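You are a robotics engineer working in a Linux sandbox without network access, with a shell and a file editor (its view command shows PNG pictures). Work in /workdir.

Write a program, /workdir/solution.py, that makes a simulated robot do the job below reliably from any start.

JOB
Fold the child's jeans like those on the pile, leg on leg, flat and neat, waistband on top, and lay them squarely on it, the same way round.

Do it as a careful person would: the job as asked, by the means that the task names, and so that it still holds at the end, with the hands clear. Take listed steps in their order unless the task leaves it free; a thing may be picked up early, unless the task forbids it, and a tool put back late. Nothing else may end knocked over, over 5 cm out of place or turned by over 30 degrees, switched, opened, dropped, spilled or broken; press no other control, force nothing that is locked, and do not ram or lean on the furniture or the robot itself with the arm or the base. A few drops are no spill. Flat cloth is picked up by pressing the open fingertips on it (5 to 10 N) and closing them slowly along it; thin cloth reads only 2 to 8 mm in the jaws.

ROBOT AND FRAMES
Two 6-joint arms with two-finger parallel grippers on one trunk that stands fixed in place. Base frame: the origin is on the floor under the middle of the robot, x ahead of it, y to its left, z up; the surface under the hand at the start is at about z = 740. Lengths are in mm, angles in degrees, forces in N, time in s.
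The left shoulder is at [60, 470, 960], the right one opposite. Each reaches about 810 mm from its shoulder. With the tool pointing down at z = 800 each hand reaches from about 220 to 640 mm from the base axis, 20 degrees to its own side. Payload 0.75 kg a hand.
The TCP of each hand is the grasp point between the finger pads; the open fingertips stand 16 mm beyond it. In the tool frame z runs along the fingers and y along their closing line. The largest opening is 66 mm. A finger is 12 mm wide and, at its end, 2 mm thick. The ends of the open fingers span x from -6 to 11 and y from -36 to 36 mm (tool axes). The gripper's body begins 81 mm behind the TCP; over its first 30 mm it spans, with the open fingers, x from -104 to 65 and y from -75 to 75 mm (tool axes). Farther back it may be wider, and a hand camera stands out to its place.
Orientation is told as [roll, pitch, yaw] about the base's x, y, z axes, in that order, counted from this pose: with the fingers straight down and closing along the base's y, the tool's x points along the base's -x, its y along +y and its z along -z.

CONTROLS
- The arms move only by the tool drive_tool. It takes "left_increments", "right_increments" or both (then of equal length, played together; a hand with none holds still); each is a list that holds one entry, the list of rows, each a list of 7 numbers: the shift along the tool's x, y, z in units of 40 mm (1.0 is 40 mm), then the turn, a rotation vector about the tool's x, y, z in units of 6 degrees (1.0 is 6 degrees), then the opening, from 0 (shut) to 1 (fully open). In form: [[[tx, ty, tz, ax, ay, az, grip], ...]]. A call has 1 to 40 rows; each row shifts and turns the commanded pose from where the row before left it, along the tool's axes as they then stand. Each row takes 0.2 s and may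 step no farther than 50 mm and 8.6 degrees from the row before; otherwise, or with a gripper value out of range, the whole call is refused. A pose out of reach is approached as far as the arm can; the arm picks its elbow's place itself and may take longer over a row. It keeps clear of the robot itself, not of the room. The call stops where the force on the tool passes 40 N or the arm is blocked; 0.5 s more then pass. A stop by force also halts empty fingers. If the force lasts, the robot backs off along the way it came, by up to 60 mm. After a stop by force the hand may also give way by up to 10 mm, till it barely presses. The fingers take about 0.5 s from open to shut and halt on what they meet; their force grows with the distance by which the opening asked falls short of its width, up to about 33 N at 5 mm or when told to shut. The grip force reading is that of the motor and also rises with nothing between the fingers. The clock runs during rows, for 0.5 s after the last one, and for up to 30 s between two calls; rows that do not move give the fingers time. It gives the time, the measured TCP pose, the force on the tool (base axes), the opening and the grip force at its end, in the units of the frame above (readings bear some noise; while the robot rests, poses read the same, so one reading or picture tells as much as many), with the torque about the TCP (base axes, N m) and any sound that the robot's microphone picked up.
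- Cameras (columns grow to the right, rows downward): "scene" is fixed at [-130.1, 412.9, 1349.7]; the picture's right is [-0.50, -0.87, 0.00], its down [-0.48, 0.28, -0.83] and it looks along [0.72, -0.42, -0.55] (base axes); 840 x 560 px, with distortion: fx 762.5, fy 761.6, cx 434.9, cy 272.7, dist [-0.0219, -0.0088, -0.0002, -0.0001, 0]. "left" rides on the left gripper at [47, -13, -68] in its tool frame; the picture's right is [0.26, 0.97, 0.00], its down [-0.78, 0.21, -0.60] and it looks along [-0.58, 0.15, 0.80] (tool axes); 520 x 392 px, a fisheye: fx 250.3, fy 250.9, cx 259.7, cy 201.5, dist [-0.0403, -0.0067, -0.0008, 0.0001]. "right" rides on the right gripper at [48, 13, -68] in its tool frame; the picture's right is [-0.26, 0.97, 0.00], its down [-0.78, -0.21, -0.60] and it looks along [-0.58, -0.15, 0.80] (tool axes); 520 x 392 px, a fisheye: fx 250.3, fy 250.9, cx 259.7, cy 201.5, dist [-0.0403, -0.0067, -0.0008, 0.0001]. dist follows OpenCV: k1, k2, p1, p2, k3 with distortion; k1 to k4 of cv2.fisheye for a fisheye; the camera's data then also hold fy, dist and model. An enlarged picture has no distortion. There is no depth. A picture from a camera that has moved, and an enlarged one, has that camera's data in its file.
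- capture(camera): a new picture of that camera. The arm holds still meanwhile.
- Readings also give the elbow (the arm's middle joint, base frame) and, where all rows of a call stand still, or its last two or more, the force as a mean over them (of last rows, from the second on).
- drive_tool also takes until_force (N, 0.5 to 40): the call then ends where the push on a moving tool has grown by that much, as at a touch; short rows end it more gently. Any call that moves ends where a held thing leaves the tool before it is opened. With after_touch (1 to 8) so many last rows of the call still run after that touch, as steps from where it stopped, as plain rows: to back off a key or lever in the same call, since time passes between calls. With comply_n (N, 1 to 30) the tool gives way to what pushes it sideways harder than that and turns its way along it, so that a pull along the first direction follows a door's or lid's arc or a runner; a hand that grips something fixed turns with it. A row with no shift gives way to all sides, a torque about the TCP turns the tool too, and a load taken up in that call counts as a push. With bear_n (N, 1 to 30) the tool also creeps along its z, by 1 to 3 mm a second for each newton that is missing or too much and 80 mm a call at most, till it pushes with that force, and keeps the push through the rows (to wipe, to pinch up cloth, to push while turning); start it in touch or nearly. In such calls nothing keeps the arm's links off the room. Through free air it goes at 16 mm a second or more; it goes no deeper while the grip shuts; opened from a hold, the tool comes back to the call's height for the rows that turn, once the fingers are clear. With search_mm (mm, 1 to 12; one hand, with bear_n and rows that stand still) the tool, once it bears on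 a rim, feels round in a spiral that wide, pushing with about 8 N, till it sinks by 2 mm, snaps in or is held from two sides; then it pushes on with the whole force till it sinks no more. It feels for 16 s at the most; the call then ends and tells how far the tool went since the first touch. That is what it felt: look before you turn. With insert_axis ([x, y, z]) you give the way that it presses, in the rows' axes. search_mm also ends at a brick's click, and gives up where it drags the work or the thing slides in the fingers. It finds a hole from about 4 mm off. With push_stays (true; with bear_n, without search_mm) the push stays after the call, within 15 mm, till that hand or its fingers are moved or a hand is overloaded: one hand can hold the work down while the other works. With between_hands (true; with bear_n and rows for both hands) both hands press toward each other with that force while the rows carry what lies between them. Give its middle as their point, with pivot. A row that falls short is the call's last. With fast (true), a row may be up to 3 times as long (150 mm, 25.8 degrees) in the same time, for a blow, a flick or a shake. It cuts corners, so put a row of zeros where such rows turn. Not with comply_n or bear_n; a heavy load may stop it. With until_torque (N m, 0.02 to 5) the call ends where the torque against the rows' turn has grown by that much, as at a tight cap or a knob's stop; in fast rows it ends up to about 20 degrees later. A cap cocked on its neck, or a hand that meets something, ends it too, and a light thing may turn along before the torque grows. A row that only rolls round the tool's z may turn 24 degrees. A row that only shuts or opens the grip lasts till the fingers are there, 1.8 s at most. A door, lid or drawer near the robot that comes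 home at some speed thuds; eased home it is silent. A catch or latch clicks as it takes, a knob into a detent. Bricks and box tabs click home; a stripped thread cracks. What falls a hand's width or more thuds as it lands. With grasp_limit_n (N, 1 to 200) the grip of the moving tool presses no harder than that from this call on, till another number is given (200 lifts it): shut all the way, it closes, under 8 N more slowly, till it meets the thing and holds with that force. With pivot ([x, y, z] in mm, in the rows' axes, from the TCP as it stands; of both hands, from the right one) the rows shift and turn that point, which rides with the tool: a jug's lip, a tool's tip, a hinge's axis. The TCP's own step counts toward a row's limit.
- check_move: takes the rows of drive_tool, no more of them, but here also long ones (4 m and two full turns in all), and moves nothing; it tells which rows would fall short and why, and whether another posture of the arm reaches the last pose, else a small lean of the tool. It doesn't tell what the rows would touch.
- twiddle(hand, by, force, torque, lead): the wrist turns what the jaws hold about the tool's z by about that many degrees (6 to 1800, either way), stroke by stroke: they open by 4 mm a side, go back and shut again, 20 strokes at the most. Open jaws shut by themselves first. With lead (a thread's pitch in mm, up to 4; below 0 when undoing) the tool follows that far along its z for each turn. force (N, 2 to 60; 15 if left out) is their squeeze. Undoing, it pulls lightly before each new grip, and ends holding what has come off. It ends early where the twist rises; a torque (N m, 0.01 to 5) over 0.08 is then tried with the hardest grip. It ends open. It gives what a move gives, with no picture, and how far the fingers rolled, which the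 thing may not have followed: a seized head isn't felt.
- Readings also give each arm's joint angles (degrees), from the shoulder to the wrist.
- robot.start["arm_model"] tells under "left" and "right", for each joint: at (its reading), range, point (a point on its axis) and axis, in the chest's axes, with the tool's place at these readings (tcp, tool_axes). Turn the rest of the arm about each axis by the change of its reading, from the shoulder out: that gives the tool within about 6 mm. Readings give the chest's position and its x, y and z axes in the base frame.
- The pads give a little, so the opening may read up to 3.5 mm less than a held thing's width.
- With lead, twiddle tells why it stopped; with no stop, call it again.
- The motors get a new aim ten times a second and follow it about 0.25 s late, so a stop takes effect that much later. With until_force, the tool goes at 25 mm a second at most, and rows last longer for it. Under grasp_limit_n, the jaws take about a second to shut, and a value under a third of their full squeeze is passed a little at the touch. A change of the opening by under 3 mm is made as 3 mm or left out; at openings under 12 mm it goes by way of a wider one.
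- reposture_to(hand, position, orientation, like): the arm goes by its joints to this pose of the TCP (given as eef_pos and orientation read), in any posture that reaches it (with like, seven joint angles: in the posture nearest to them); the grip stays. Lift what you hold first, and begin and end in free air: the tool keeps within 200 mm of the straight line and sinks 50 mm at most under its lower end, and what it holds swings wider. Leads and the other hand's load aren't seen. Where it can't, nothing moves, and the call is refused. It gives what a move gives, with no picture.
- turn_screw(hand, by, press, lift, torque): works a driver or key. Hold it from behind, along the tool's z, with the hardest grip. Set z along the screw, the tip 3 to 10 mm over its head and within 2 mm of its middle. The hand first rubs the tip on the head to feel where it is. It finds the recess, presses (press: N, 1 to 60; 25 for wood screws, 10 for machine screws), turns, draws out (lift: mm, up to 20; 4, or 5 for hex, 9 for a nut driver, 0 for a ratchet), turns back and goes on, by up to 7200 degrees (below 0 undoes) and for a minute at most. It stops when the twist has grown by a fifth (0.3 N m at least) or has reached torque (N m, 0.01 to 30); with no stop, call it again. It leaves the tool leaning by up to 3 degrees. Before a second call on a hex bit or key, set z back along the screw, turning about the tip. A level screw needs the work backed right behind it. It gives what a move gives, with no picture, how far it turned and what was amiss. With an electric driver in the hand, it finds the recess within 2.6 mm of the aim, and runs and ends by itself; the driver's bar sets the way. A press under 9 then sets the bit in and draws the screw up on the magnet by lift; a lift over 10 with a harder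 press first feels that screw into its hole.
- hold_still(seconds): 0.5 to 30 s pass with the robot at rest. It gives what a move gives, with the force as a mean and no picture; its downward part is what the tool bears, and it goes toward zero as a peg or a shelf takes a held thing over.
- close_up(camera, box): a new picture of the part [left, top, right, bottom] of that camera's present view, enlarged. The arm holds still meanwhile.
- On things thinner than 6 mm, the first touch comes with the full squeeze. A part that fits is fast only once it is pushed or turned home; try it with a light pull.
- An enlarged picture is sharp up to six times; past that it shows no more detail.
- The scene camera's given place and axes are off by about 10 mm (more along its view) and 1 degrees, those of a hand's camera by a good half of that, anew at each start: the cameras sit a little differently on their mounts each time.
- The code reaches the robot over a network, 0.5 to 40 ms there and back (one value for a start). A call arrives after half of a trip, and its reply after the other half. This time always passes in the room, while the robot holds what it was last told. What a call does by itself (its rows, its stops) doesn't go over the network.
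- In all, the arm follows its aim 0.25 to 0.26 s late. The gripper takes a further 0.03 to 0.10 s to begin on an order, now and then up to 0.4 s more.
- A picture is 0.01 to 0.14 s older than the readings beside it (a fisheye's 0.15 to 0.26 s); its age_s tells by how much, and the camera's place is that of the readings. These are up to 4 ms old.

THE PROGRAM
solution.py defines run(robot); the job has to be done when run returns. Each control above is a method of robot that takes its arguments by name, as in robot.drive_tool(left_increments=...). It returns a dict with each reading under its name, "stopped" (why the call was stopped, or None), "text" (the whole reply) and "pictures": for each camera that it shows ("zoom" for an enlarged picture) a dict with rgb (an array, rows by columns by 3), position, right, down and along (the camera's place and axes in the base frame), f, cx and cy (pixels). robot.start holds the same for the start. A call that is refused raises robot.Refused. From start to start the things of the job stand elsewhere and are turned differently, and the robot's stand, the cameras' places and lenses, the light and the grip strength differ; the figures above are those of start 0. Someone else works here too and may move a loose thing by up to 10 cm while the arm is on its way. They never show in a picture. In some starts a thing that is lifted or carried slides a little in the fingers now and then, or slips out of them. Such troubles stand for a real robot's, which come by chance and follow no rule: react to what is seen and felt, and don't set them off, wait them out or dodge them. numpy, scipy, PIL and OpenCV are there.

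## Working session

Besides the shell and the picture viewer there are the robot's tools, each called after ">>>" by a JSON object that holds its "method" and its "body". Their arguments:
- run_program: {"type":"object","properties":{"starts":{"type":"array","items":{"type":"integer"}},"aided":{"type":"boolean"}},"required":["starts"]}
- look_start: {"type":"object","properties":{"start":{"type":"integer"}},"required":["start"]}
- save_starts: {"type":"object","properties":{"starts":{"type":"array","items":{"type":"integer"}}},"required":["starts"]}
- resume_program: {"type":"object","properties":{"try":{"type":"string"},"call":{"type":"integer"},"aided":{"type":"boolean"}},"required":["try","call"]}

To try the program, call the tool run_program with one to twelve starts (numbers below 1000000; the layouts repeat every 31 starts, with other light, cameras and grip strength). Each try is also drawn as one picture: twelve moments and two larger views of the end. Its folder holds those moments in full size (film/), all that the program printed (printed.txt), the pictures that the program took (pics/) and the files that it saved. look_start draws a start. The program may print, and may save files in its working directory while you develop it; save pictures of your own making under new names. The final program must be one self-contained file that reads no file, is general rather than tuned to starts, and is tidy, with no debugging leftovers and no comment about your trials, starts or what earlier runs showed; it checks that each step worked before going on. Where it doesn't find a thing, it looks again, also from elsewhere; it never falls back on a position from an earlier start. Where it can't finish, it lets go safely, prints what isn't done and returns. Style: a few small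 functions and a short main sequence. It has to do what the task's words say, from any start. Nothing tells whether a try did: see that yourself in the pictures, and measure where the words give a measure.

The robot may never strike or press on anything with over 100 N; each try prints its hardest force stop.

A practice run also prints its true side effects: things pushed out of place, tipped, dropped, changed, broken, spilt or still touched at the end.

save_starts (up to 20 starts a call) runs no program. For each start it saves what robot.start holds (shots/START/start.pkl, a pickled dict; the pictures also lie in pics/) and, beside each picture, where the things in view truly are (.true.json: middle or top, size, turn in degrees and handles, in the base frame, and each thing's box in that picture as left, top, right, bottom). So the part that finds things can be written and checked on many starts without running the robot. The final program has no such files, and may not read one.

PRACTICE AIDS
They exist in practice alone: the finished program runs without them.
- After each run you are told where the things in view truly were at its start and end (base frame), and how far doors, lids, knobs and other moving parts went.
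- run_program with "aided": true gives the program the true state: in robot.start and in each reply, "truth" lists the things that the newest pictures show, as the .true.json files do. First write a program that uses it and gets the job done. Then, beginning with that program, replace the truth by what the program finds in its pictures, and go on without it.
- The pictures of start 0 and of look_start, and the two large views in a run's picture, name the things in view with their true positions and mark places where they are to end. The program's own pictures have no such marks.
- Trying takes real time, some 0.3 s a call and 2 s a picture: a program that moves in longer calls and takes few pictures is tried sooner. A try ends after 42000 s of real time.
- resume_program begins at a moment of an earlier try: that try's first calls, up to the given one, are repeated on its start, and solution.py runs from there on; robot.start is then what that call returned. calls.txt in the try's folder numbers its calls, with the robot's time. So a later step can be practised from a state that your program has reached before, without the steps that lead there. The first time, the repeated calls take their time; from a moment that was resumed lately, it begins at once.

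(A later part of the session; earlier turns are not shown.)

View /workdir/view/a.png

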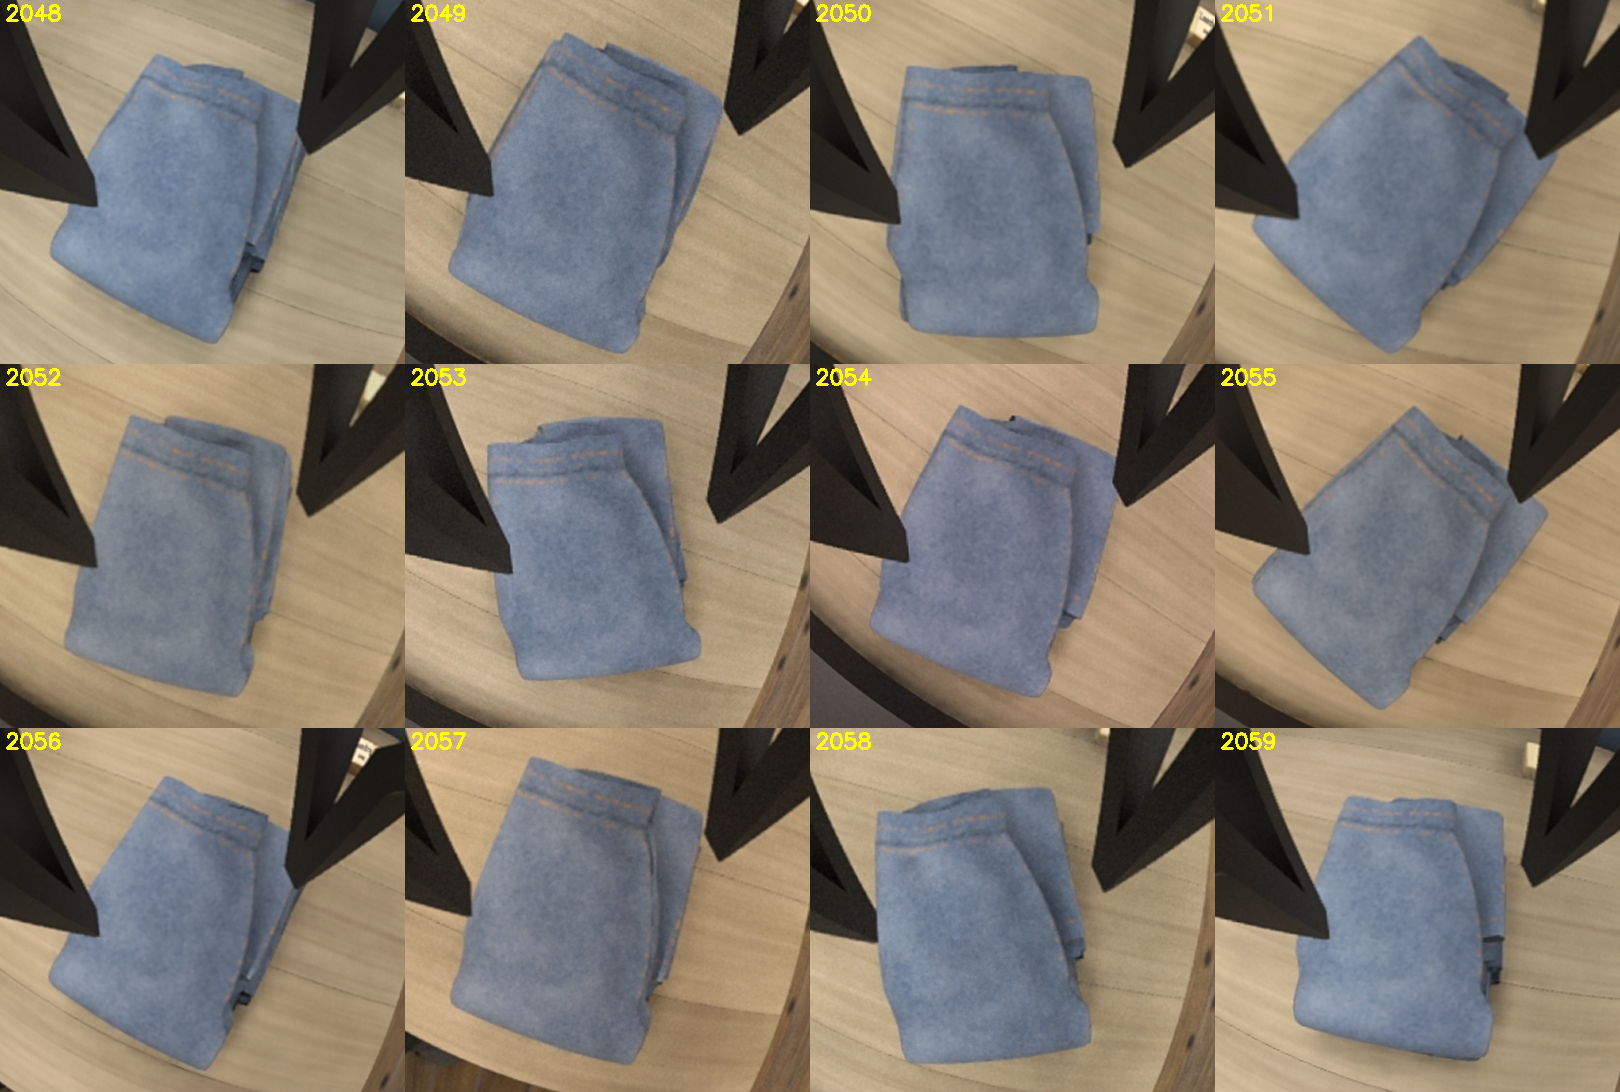

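```bash
cd /workdir && cmp solution.py dev/solution_043.py && echo same && wc -l solution.py && ls && cat dev/j2.py dev/ends.py
```

```text
same
998 solution.py
dev
pics
runs
shots
solution.py
start0
tools_sheet.py
view
# j2.py : lines "start  mid hem hem waist waist neck  pile x y yaw" (x y pairs)
import sys,numpy as np
REF=np.array([(8,-4),(-24,-85),(-26,-79),(116,-18),(102,-31),(110,83)])
for l in sys.stdin:
    n=[float(x) for x in l.split()]
    if not n: continue
    P=np.array(n[1:13]).reshape(6,2)-n[13:15]; a=np.radians(n[15]+90); Q=P@[[np.cos(a),-np.sin(a)],[np.sin(a),np.cos(a)]]
    print(int(n[0]),Q.round().astype(int).tolist(),'worst',round(np.abs(Q-REF).max()))
# ends.py RUN : last right-hand picture and last left-hand picture of each try
import sys,glob,cv2,numpy as np
ims=[]
for d in sorted(glob.glob(f'/workdir/runs/{sys.argv[1]}_*'),key=lambda d:int(d.split('start')[-1])):
    im=cv2.imread(sorted(glob.glob(d+'/pics/*_right.png'))[-1])[20:290,110:410]; im=np.clip(im*(175/np.percentile(im,90)),0,255).astype(np.uint8)
    im=cv2.resize(im[::-1,::-1],None,fx=1.35,fy=1.35,interpolation=cv2.INTER_CUBIC); cv2.putText(im,d.split('start')[-1],(5,20),0,.7,(0,255,255),2); ims.append(im)
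while len(ims)%4: ims.append(ims[0]*0)
cv2.imwrite('/workdir/view/a.png',np.vstack([np.hstack(ims[i:i+4]) for i in range(0,len(ims),4)]))
```

```bash
cd /workdir && sed -n 1,520p solution.py
```

```text
"""Fold a pair of child's jeans leg on leg and in thirds, and lay them squarely on the pile.

The hands' cameras first look over the table, which also shows how far the arms are off their readings.
The far leg is turned onto the near one, the hems are folded over the knees and the waist over both.
The packet is then lifted by its waistband end and laid down along the pile.
Lengths are in mm, angles in degrees, forces in N.
"""
import copy
from contextlib import suppress

import cv2
import numpy as np
from scipy import ndimage
from scipy.linalg import block_diag
from scipy.spatial.transform import Rotation
from scipy.stats import siegelslopes

HANDS = ("left", "right")
TABLE = 740.0
UP = np.array([0.0, 0.0, 1.0])
FINGERS_DOWN = np.diag([-1.0, 1.0, -1.0])
TIP = np.array([3.0, 0.0, 16.0])  # between the fingertips, in the tool frame
TIP_CORNERS = np.array([[8.0, -33.0, 16.0], [8.0, 33.0, 16.0]])  # as a hand's camera sees them
WRIST_TO_TIP = 216.0
MOST_STRETCH = 580.0
HALF_OPENING = 33.0
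# Spread of the unknown errors: six joint zeros, then the camera's turn and shift on its mount.
ERROR_SPREAD = np.r_[np.radians([1.5, 1.5, 1.5, 4, 2, 6, 0.7, 0.7, 0.7]), 5, 5, 5]
PICTURE_SPREAD = np.r_[np.radians([0.4, 0.4, 0.4]), 1.2, 1.2, 1.2]


class Trouble(Exception):
    """A step that could not be done."""


def check(condition, complaint):
    if not condition:
        raise Trouble(complaint)


# ---------------------------------------------------------------- geometry

def vec(*values):
    return np.array(values, float)


def turn(rotation_vector):
    return Rotation.from_rotvec(rotation_vector).as_matrix()


def turn_between(a, b):
    return Rotation.from_matrix(b @ a.T).as_rotvec()


def heading(direction):
    return np.degrees(np.arctan2(direction[1], direction[0]))


def bearing(degrees):
    return vec(np.cos(np.radians(degrees)), np.sin(np.radians(degrees)), 0)


def tool(yaw, lean=0.0, toward=0.0):
    """The tool turned by yaw, its fingers swung out of the vertical by lean toward a heading."""
    return turn(np.radians(lean) * bearing(toward - 90)) @ turn(np.radians(yaw) * UP) @ FINGERS_DOWN


def yaw_of(axes):
    return heading(-axes[:, 0])


def joint_motions(model, angles, point):
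    """How each joint turns and moves a point on the tool (6 x 6), and the tool's pose."""
    rotation, shift, columns = np.eye(3), np.zeros(3), []
    for axis, place, zero, angle in zip(model["axis"], model["point"], model["at"], angles):
        if any(axis):
            axis, place = rotation @ axis, rotation @ place + shift
            columns.append(np.r_[axis, np.cross(axis, point - model["chest"] - place)])
            step = turn(axis * np.radians(angle - zero))
            rotation, shift = step @ rotation, step @ (shift - place) + place
    pose = rotation @ model["tcp"] + shift + model["chest"], rotation @ np.transpose(model["tool_axes"])
    return np.transpose(columns), pose


# ---------------------------------------------------------------- arms

class Arms:
    """Both arms, moved and read by the true place of their fingertips."""

    def __init__(self, robot):
        self.robot, self.reply = robot, robot.start
        chest = vec(*self.reply["chest position"])
        self.model = {h: dict(robot.start["arm_model"][h], chest=chest) for h in HANDS}
        self.errors = {h: np.zeros(12) for h in HANDS}
        self.proven = False  # whether a pinch has borne out these errors
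        self.grip = {h: 1.0 for h in HANDS}
        self.woods = {h: [] for h in HANDS}
        self.home = {h: self.reading(h) for h in HANDS}
        self.command, self.goal = dict(self.home), {h: self.pose(h) for h in HANDS}

    def reading(self, hand):
        tilt = Rotation.from_euler("xyz", self.reply[hand + "_orientation"], degrees=True)
        return vec(*self.reply[hand + "_eef_pos"]), tilt.as_matrix() @ FINGERS_DOWN

    def angles(self, hand):
        return vec(*self.reply[hand + "_joint angles"])

    def width(self, hand):
        return self.reply[hand + "_width"]

    def pose(self, hand):
        tcp, axes = self.reading(hand)
        error = joint_motions(self.model[hand], self.angles(hand), tcp)[0] @ self.errors[hand][:6]
        axes = turn(error[:3]) @ axes
        return tcp + error[3:] + axes @ TIP, axes

    def from_shoulder(self, hand, point):
        return point - self.model[hand]["point"][1] - self.model[hand]["chest"]

    def stretch(self, hand, tip, axes):
        """Distance from the shoulder to the wrist."""
        return np.linalg.norm(self.from_shoulder(hand, tip - WRIST_TO_TIP * axes[:, 2]))

    def reachable(self, hand, tip, axes):
        """The pose, with the wrist leaned off the robot's body or toward its shoulder as far as needed."""
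        axes = turn(np.radians(np.clip(0.8 * (245 - tip[0]), 0, 30) * (tip[2] < TABLE + 120)) * bearing(90)) @ axes
        step = turn(np.radians(1) * bearing(heading(self.from_shoulder(hand, tip)) - 90))
        for _ in range(80):
            if self.stretch(hand, tip, axes) > MOST_STRETCH:
                axes = step @ axes
        return tip, axes

    def correct(self, errors):
        """Take newly measured errors of the arms into account."""
        before = {h: self.pose(h) for h in HANDS}
        self.errors = errors
        for hand, (was_at, was_held) in before.items():
            (at, held), (tip, axes) = self.pose(hand), self.goal[hand]
            self.goal[hand] = tip + at - was_at, held @ was_held.T @ axes

    def commands_for(self, hand, poses):
        """The TCP commands that bring the fingertips truly to these successive poses."""
        angles, commands = self.angles(hand), []
        moving = [any(axis) for axis in self.model[hand]["axis"]]
        weights = vec(200, 200, 200, 1, 1, 1)
        for tip, axes in poses:
            tcp = tip - axes @ TIP
            for _ in range(3):
                motions, (at, held) = joint_motions(self.model[hand], angles, tcp)
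                error = motions @ self.errors[hand][:6]
                miss = (np.r_[turn_between(held, axes), tcp - at] - error) * weights
                scaled = motions * weights[:, None]
                angles[moving] += np.degrees(np.linalg.solve(scaled.T @ scaled + 200 * np.eye(6), scaled.T @ miss))
            commands.append((tcp - error[3:], turn(-error[:3]) @ axes))
        return commands

    def follow(self, paths, grips=None, **options):
        """Drive each hand through its list of (tip, axes), one a row."""
        openings = {h: np.linspace(self.grip[h], (grips or {}).get(h, self.grip[h]), len(paths[h]) + 1) for h in paths}
        self.grip.update(grips or {})
        commands = {h: [self.command[h]] + self.commands_for(h, path) for h, path in paths.items()}
        rows = {h: [] for h in paths}
        for i in range(len(next(iter(paths.values())))):
            steps = {h: (c[i + 1][0] - c[i][0], turn_between(c[i][1], c[i + 1][1])) for h, c in commands.items()}
            parts = int(max(max(np.linalg.norm(s) / 49, np.linalg.norm(t) / 0.148) for s, t in steps.values())) + 1
            for hand, (shift, spin) in steps.items():
                for part in range(parts):
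                    axes = turn(spin * part / parts) @ commands[hand][i][1]
                    row = np.r_[shift @ axes / 40, np.degrees(spin) @ axes / 6] / parts
                    rows[hand].append([*map(float, row), float(openings[hand][i + 1])])
        for hand, path in paths.items():
            self.command[hand], self.goal[hand] = commands[hand][-1], path[-1]
        for first in range(0, len(next(iter(rows.values()))), 40):
            batch = {h + "_increments": [r[first:first + 40]] for h, r in rows.items()}
            self.reply = self.robot.drive_tool(**batch, **options)
            if self.reply["stopped"] or "out of reach" in self.reply["text"]:
                for hand in paths:
                    self.command[hand], self.goal[hand] = self.reading(hand), self.pose(hand)
            check(not self.reply["stopped"], f"a move was stopped ({self.reply['stopped']})")

    def move(self, goals, step=45.0, grips=None, **options):
        """Go straight through each hand's (tip, axes), or list of them, at step mm a row."""
        ways = {h: [self.goal[h]] + (g if isinstance(g, list) else [g]) for h, g in goals.items()}
        paths = {h: [] for h in goals}
        for i in range(1, len(next(iter(ways.values())))):
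            legs = {h: (w[i][0] - w[i - 1][0], turn_between(w[i - 1][1], w[i][1])) for h, w in ways.items()}
            count = int(max(max(np.linalg.norm(s) / step, np.linalg.norm(t) / 0.135) for s, t in legs.values())) + 1
            for hand, (shift, spin) in legs.items():
                tip, axes = ways[hand][i - 1]
                paths[hand] += [(tip + shift * k / count, turn(spin * k / count) @ axes) for k in range(1, count + 1)]
        self.follow(paths, grips, **options)

    def shift(self, shifts, **options):
        self.move({h: (self.goal[h][0] + s, self.goal[h][1]) for h, s in shifts.items()}, **options)

    def settle(self, goals):
        """Take out what the soft joints have left between the hands and their goals."""
        trims = {}
        for hand, (tip, axes) in goals.items():
            at, held = self.pose(hand)
            trims[hand] = self.goal[hand][0] + tip - at, axes @ held.T @ self.goal[hand][1]
        self.move(trims)

    def go_home(self, hand):
        """Back to the starting posture, which also makes the commanded pose known again after a stop."""
        place, tilt, angles = (self.robot.start[hand + name] for name in ("_eef_pos", "_orientation", "_joint angles"))
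        self.reply = self.robot.reposture_to(hand=hand, position=place, orientation=tilt, like=angles)
        self.command[hand], self.goal[hand] = self.home[hand], self.pose(hand)

    def set_grip(self, grips, **options):
        self.follow({h: [self.goal[h]] for h in grips}, grips, **options)

    def picture(self, hand):
        """A picture of a hand's camera, with how the arm's errors move that camera."""
        picture = self.robot.capture(camera=hand)["pictures"][hand]
        tcp, axes = self.reading(hand)
        joints = joint_motions(self.model[hand], self.angles(hand), picture["position"])[0]
        picture.update(hand=hand, tool=(tcp, axes), motions=np.hstack([joints, block_diag(axes, axes)]))
        picture["error"] = picture["motions"] @ self.errors[hand]
        self.woods[hand].append(wood_colour(picture))
        picture["wood"] = np.median(self.woods[hand], axis=0)
        picture["layers"] = colour_layers(picture)
        return picture


# ---------------------------------------------------------------- cameras

def light_and_blueness(picture):
    smooth = cv2.GaussianBlur(picture["rgb"].astype(np.float32) + 4, (0, 0), 1)
    return smooth.mean(axis=2), np.log(smooth[..., 2] / smooth[..., 0])


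def wood_colour(picture):
    """The brightness and blueness of the bare table in a picture."""
    table = project(picture, grid(range(280, 740, 10), range(-480, 520, 10), TABLE), picture["error"])
    light, blueness = (ndimage.map_coordinates(layer, table.T[::-1], order=0) for layer in light_and_blueness(picture))
    bright = np.percentile(light[light > 20], 80)
    return bright, np.percentile(blueness[light > bright / 2], 20)


def colour_layers(picture):
    """Per pixel: how much it is denim, its log brightness, and whether it is clear of the dark robot."""
    (light, blueness), (wood_light, wood_blueness) = light_and_blueness(picture), picture["wood"]
    denim = np.clip((blueness - wood_blueness - 0.12) / 0.3, 0, 1)
    clear = cv2.erode((light > 0.46 * wood_light).astype(np.uint8), np.ones((5, 5), np.uint8))
    return np.dstack([denim, np.log(picture["rgb"].mean(axis=2) + 4), clear]).astype(np.float32)


def project(picture, points, error):
    """Pixels of points in a fisheye picture whose camera is off by error (turn, shift)."""
    axes = turn(error[:3]) @ np.transpose([picture["right"], picture["down"], picture["along"]])
    x, y, z = np.moveaxis((points - picture["position"] - error[3:]) @ axes, -1, 0)
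    radius = np.hypot(x, y) + 1e-9
    angle = np.minimum(np.arctan2(radius, z), 1.3)
    scale = angle * np.polyval([*picture["dist"][::-1], 1], angle ** 2) / radius
    return np.stack([picture["cx"] + picture["f"] * x * scale, picture["cy"] + picture["fy"] * y * scale], -1)


def sample(picture, points):
    """The picture's layers at a grid of points, and the rays to them."""
    pixels = project(picture, points, picture["error"]).astype(np.float32)
    layers = cv2.remap(picture["layers"], pixels[..., 0], pixels[..., 1], cv2.INTER_LINEAR)
    return layers, points - picture["position"] - picture["error"][3:]


def grid(xs, ys, z):
    x, y = np.meshgrid(xs, ys, indexing="ij")
    return np.stack([x, y, np.full(x.shape, float(z))], -1)


def fingertip_pixels(pictures, expected):
    """The corners of the two dark fingertips, which stay put while the scene changes."""
    light = np.percentile([p["rgb"].mean(axis=2) for p in pictures], 70, axis=0)
    found = []
    for (u, v), inward in zip(expected.astype(int) - 50, (0.6, -0.6)):
        window = light[v:v + 120, u:u + 100]
        dark = window < np.percentile(window, [2, 70]).mean()
        _, labels, stats, _ = cv2.connectedComponentsWithStats(dark.astype(np.uint8))
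        rows, columns = np.nonzero(labels == 1 + np.argmax(stats[1:, cv2.CC_STAT_AREA]))
        corner = np.argmax(inward * columns - rows)
        found.append([u + columns[corner], v + rows[corner]])
    return np.array(found, float)


def errors_from_fingertips(pictures):
    """Mean and covariance of a hand's errors once its camera has seen the fingertips."""
    picture, (tcp, axes) = pictures[0], pictures[0]["tool"]
    corners, mount = tcp + TIP_CORNERS @ axes.T, picture["motions"] * (np.arange(12) >= 6)
    seen = fingertip_pixels(pictures, project(picture, corners, np.zeros(6))).ravel()
    mean, prior = np.zeros(12), np.diag(ERROR_SPREAD ** 2)
    for _ in range(3):
        pixels = [project(picture, corners, mount @ (mean + 1e-4 * d)).ravel() for d in np.eye(13, 12, -1)]
        slope = np.transpose(pixels[1:] - pixels[0]) / 1e-4
        gain = prior @ slope.T @ np.linalg.inv(slope @ prior @ slope.T + 2.0 * np.eye(4))
        mean = gain @ (seen - pixels[0] + slope @ mean)
    return mean, prior - gain @ slope @ prior


def table_pattern(picture, points, spacing, blur):
    """Outline and grain of the table as one picture shows them: values, weights, slopes by camera error."""
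    layers, rays = sample(picture, points)
    steep = -rays[..., 2] / np.linalg.norm(rays, axis=-1)
    seen = ((layers[..., 2] > 0.99) & (steep > 0.35)).astype(np.float32)

    def smooth(layer, size):
        total, weight = (cv2.GaussianBlur(part, (0, 0), size / spacing) for part in (layer * seen, seen))
        return total / (weight + 1e-3)

    grain = smooth(layers[..., 1], max(blur / 2, 2)) - smooth(layers[..., 1], 2 * blur + 4)
    values = np.dstack([smooth(layers[..., 0], blur), 6 * grain * (blur < 10)])
    weights = seen * np.clip(2 * cv2.GaussianBlur(seen, (0, 0), blur / spacing) - 1, 0, 1) ** 2 * steep ** 2
    gx, gy = np.gradient(values, spacing, axis=(0, 1))
    slope = np.stack([gx, gy, -(gx * rays[..., :1] + gy * rays[..., 1:2]) / rays[..., 2:]], -1)
    slopes = -np.concatenate([np.cross(rays[:, :, None], slope), slope], -1)
    return values.ravel(), np.repeat(weights.ravel(), 2), slopes.reshape(-1, 6)


def align(pictures, covariance, blurs):
    """Shift the pictures' camera errors till they agree on the table; return how far each still differs."""
    start = np.concatenate([p["error"] for p in pictures])
    errors, stiffness = start.copy(), np.linalg.inv(covariance)
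    for blur in blurs:
        spacing = min(8, max(3, blur * 0.7))
        points = grid(np.arange(200, 760, spacing), np.arange(-230, 560, spacing), TABLE + 5)
        values, weights, slopes = map(np.array, zip(*(table_pattern(p, points, spacing, blur) for p in pictures)))
        differences = values - np.average(values, 0, weights + 1e-9)
        shared = weights * (weights.sum(0) > weights + 0.05)
        misfit = np.sqrt((shared * differences ** 2).sum(1) / (shared.sum(1) + 1e-9))
        weights = weights / (1 + (differences / 0.15) ** 2) * 25 * (spacing / blur) ** 2 + 1e-9
        differences = values - np.average(values, 0, weights)
        weighted = slopes * weights[..., None]
        common = np.hstack(weighted) / np.sqrt(weights.sum(0))[:, None]
        normal = block_diag(*(weighted.transpose(0, 2, 1) @ slopes)) - common.T @ common
        pull = np.einsum("npk,np->nk", weighted, differences).ravel()
        errors -= np.linalg.solve(normal + stiffness, pull + stiffness @ (errors - start))
        for picture, error in zip(pictures, errors.reshape(-1, 6)):
            picture["error"] = error.copy()
    return misfit


def calibrate(pictures):
    """Each hand's errors from pictures of the same table, and how far the pictures still differ."""
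    priors = [errors_from_fingertips([p for p in pictures if p["hand"] == h]) for h in HANDS]
    mean, spread = np.concatenate([m for m, _ in priors]), block_diag(*(c for _, c in priors))
    motions = np.vstack([np.hstack([p["motions"] * (p["hand"] == h) for h in HANDS]) for p in pictures])
    covariance = motions @ spread @ motions.T + np.diag(np.tile(PICTURE_SPREAD ** 2, len(pictures)))
    for picture, error in zip(pictures, (motions @ mean).reshape(-1, 6)):
        picture["error"] = error
    misfit = align(pictures, covariance, [30] * 3 + [14] * 3 + [6] * 4 + [3] * 4)
    found = np.concatenate([p["error"] for p in pictures]) - motions @ mean
    mean = mean + spread @ motions.T @ np.linalg.solve(covariance, found)
    return dict(zip(HANDS, mean.reshape(2, 12))), misfit


def top_view(pictures, points):
    """Denim share, log brightness and coverage at a grid of points, from the steepest clear views."""
    total, cover = 0, 1e-9
    for picture in pictures:
        layers, rays = sample(picture, points)
        weight = (layers[..., 2] > 0.99) * (rays[..., 2] / np.linalg.norm(rays, axis=-1)) ** 8
        total, cover = total + layers[..., :2] * weight[..., None], cover + weight
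    return total[..., 0] / cover, total[..., 1] / cover, cover > 1e-3


# ---------------------------------------------------------------- finding the cloth

PILE_TOP = TABLE + 52
CELL = 2.5


def sides(u, v):
    """Slice by slice along u: where the slice is, and its least and greatest v."""
    slices = np.round((u - u.min()) / 5).astype(int)
    filled = np.unique(slices)
    return u.min() + 5 * filled, ndimage.minimum(v, slices, filled), ndimage.maximum(v, slices, filled)


def slant(u, v):
    """The angle of the line on which most of the points lie."""
    near = np.abs(v - np.polyval(siegelslopes(v, u), u)) < 5
    return np.degrees(np.arctan(np.polyfit(u[near], v[near], 1)[0]))


class Outline:
    """Cloth seen from above, with axes of its own: u along it from its first end, v leftward from its middle."""

    def __init__(self, points, direction, guide=0.5, skip=0.0):
        """Square up to the right side (guide 0) or the middle line (0.5), leaving out a first share."""
        self.points = points = points * [1, 1, 0]
        for _ in range(3):
            u, right, left = sides(points @ bearing(direction), points @ bearing(direction + 90))
            first = int(skip * len(u))
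            direction += slant(u[first:], (right + guide * (left - right))[first:])
        self.direction, self.along, self.across = direction, bearing(direction), bearing(direction + 90)
        _, right, left = sides(points @ self.along, points @ self.across)
        _, start, end = sides(points @ self.across, points @ self.along)
        (right, start), (left, end) = [[np.percentile(side, share) for side in pair]
                                       for pair, share in (((right, start), 20), ((left, end), 80))]
        self.origin = start * self.along + (right + left) / 2 * self.across
        self.length, self.width = end - start, left - right

    def at(self, u, v, z=0.0):
        return self.origin + u * self.along + v * self.across + (TABLE + z) * UP

    def middle(self):
        return self.at(self.length / 2, 0)

    def place_of(self, point):
        return (point - self.origin) @ self.along, (point - self.origin) @ self.across

    def placed(self, origin, direction):
        """The same outline moved to another origin and direction."""
        moved = copy.copy(self)
        moved.origin, moved.direction = origin * [1, 1, 0], direction
        moved.along, moved.across = bearing(direction), bearing(direction + 90)
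        moved.points = moved.origin + np.transpose(self.place_of(self.points)) @ [moved.along, moved.across]
        return moved

    def to_edge(self, point, outward):
        """How far the cloth goes on from a point toward a heading."""
        offsets = self.points - point
        return np.max(offsets[np.abs(offsets @ bearing(outward + 90)) < 3] @ bearing(outward), initial=0)

    def middle_at(self, u):
        """The middle of the cloth across, at u."""
        along, across = self.place_of(self.points)
        return np.mean(across[np.abs(along - u) < 8])


def denim_patches(pictures, z, least_width, without=None):
    """The points of each patch of denim at height z that is nowhere narrower than least_width."""
    points = grid(np.arange(160, 790, CELL), np.arange(-600, 600, CELL), z)
    gaps = ndimage.label(top_view(pictures, points)[0] <= 0.5)[0]
    denim = (gaps == 0) | (np.bincount(gaps.ravel())[gaps] * CELL ** 2 < 12000)  # small gaps are shadows
    if without:
        u, v = without.place_of(points)
        denim &= (np.abs(u - without.length / 2) > without.length / 2 + 6) | (np.abs(v) > without.width / 2 + 6)
    radius = least_width / 2 / CELL
    cores, count = ndimage.label(ndimage.distance_transform_edt(denim) > radius)
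    patches = [points[denim & (ndimage.distance_transform_edt(cores != n + 1) < 1.45 * radius)] for n in range(count)]
    return [patch for patch in patches if len(patch) * CELL ** 2 > 20000]


def waistband_mark(pictures, pile):
    """How much more the seams of a waistband show near the pile's last end than near its first."""
    u, v, z = np.split(grid(np.arange(8, pile.length - 8), np.linspace(-0.1, 0.3, 30) * pile.width, PILE_TOP), 3, -1)
    light = top_view(pictures, pile.at(u, v, z - TABLE))[1]
    lines = np.median(np.abs(ndimage.gaussian_filter(light, 1.5) - ndimage.gaussian_filter(light, (5, 1.5))), axis=1)
    return lines[-40:].max() / (lines[:40].max() + 1e-9)


def find_pile(pictures):
    """The pile's top, with u running away from the robot."""
    patches = [patch for patch in denim_patches(pictures, PILE_TOP, 135) if len(patch) * CELL ** 2 < 70000]
    check(patches, "I see no pile")
    points = min(patches, key=lambda patch: patch[:, 1].mean())
    _, size, angle = cv2.minAreaRect(points[:, :2].astype(np.float32))
    return Outline(points, (angle + 90 * (size[0] < size[1]) + 90) % 180 - 90)


def find_wall(pictures):
    """The y of the dark gap between the table and the wall on its left."""
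    ys = np.arange(600, 760, 2.0)
    _, light, covered = top_view(pictures, grid(np.arange(280, 560, 5), ys, TABLE))
    return ys[np.argmin(np.median(np.where(covered, light, np.inf), axis=0))]


def find_jeans(pictures, pile, direction):
    """The jeans on the table, however far they are folded, with u running about toward a heading."""
    def points_at(height):
        patches = denim_patches(pictures, TABLE + height, 20, without=pile)
        check(patches, "I don't see the jeans")
        return max(patches, key=len)

    rough = Outline(points_at(12), direction)
    if rough.width > 1.5 * pile.width:
        return Outline(points_at(6), rough.direction)
    if rough.length > 1.5 * pile.length:
        return Outline(rough.points, rough.direction, guide=0, skip=0.4)
    return Outline(points_at(22), rough.direction)


def legs_apart(jeans):
    """Whether the outline is whole at its first end and split in two toward its last."""
    u, v = jeans.place_of(jeans.points)
    return jeans.width > 280 and np.mean(u[np.abs(v) < 15]) < 0.3 * jeans.length


def size_gap(a, b):
    return max(abs(a.length - b.length), abs(a.width - b.width))


def bare_share(picture, cloth):
    """How much of the cloth's outline near the camera shows the table instead."""
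    layers, rays = sample(picture, cloth.points[None, ::4] + (TABLE + 6) * UP)
    near = (layers[..., 2] > 0.99) & (np.linalg.norm(rays[..., :2], axis=-1) < 220)
    return np.sum(near & (layers[..., 0] < 0.5)) / (np.sum(near) + 1)


# ---------------------------------------------------------------- looking

# Fingertip place, yaw and lean of the views from which the cameras are checked against each other.
SURVEY = {"left": [(400, 330, 1020, 0, -25), (380, 200, 1020, 0, -30), (340, 300, 900, -50, 0),
                   (500, 400, 900, -90, 0), (540, 250, 870, 60, 0), (520, 330, 850, 0, 15)],
          "right": [(400, -385, 1030, 0, -25), (320, -120, 975, 0, -15), (330, -150, 900, 50, 0),
                    (480, -230, 900, 90, 0), (470, -120, 900, -60, 0), (540, -150, 870, 0, 20)]}
WATCHING = vec(400, -70, 1050), tool(-85, 42, -85)  # from here the left hand sees the pile


def look_from(arms, poses):
    arms.move({h: [pose, pose] for h, pose in poses.items()})
    return [arms.picture(h) for h in poses]


def look_at(arms, spots):
    """Two pictures by each hand from as steeply above its spot as it can reach."""
    pictures = []
    for swing in (-20, 20):
        poses = {}
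        for hand, spot in spots.items():
```

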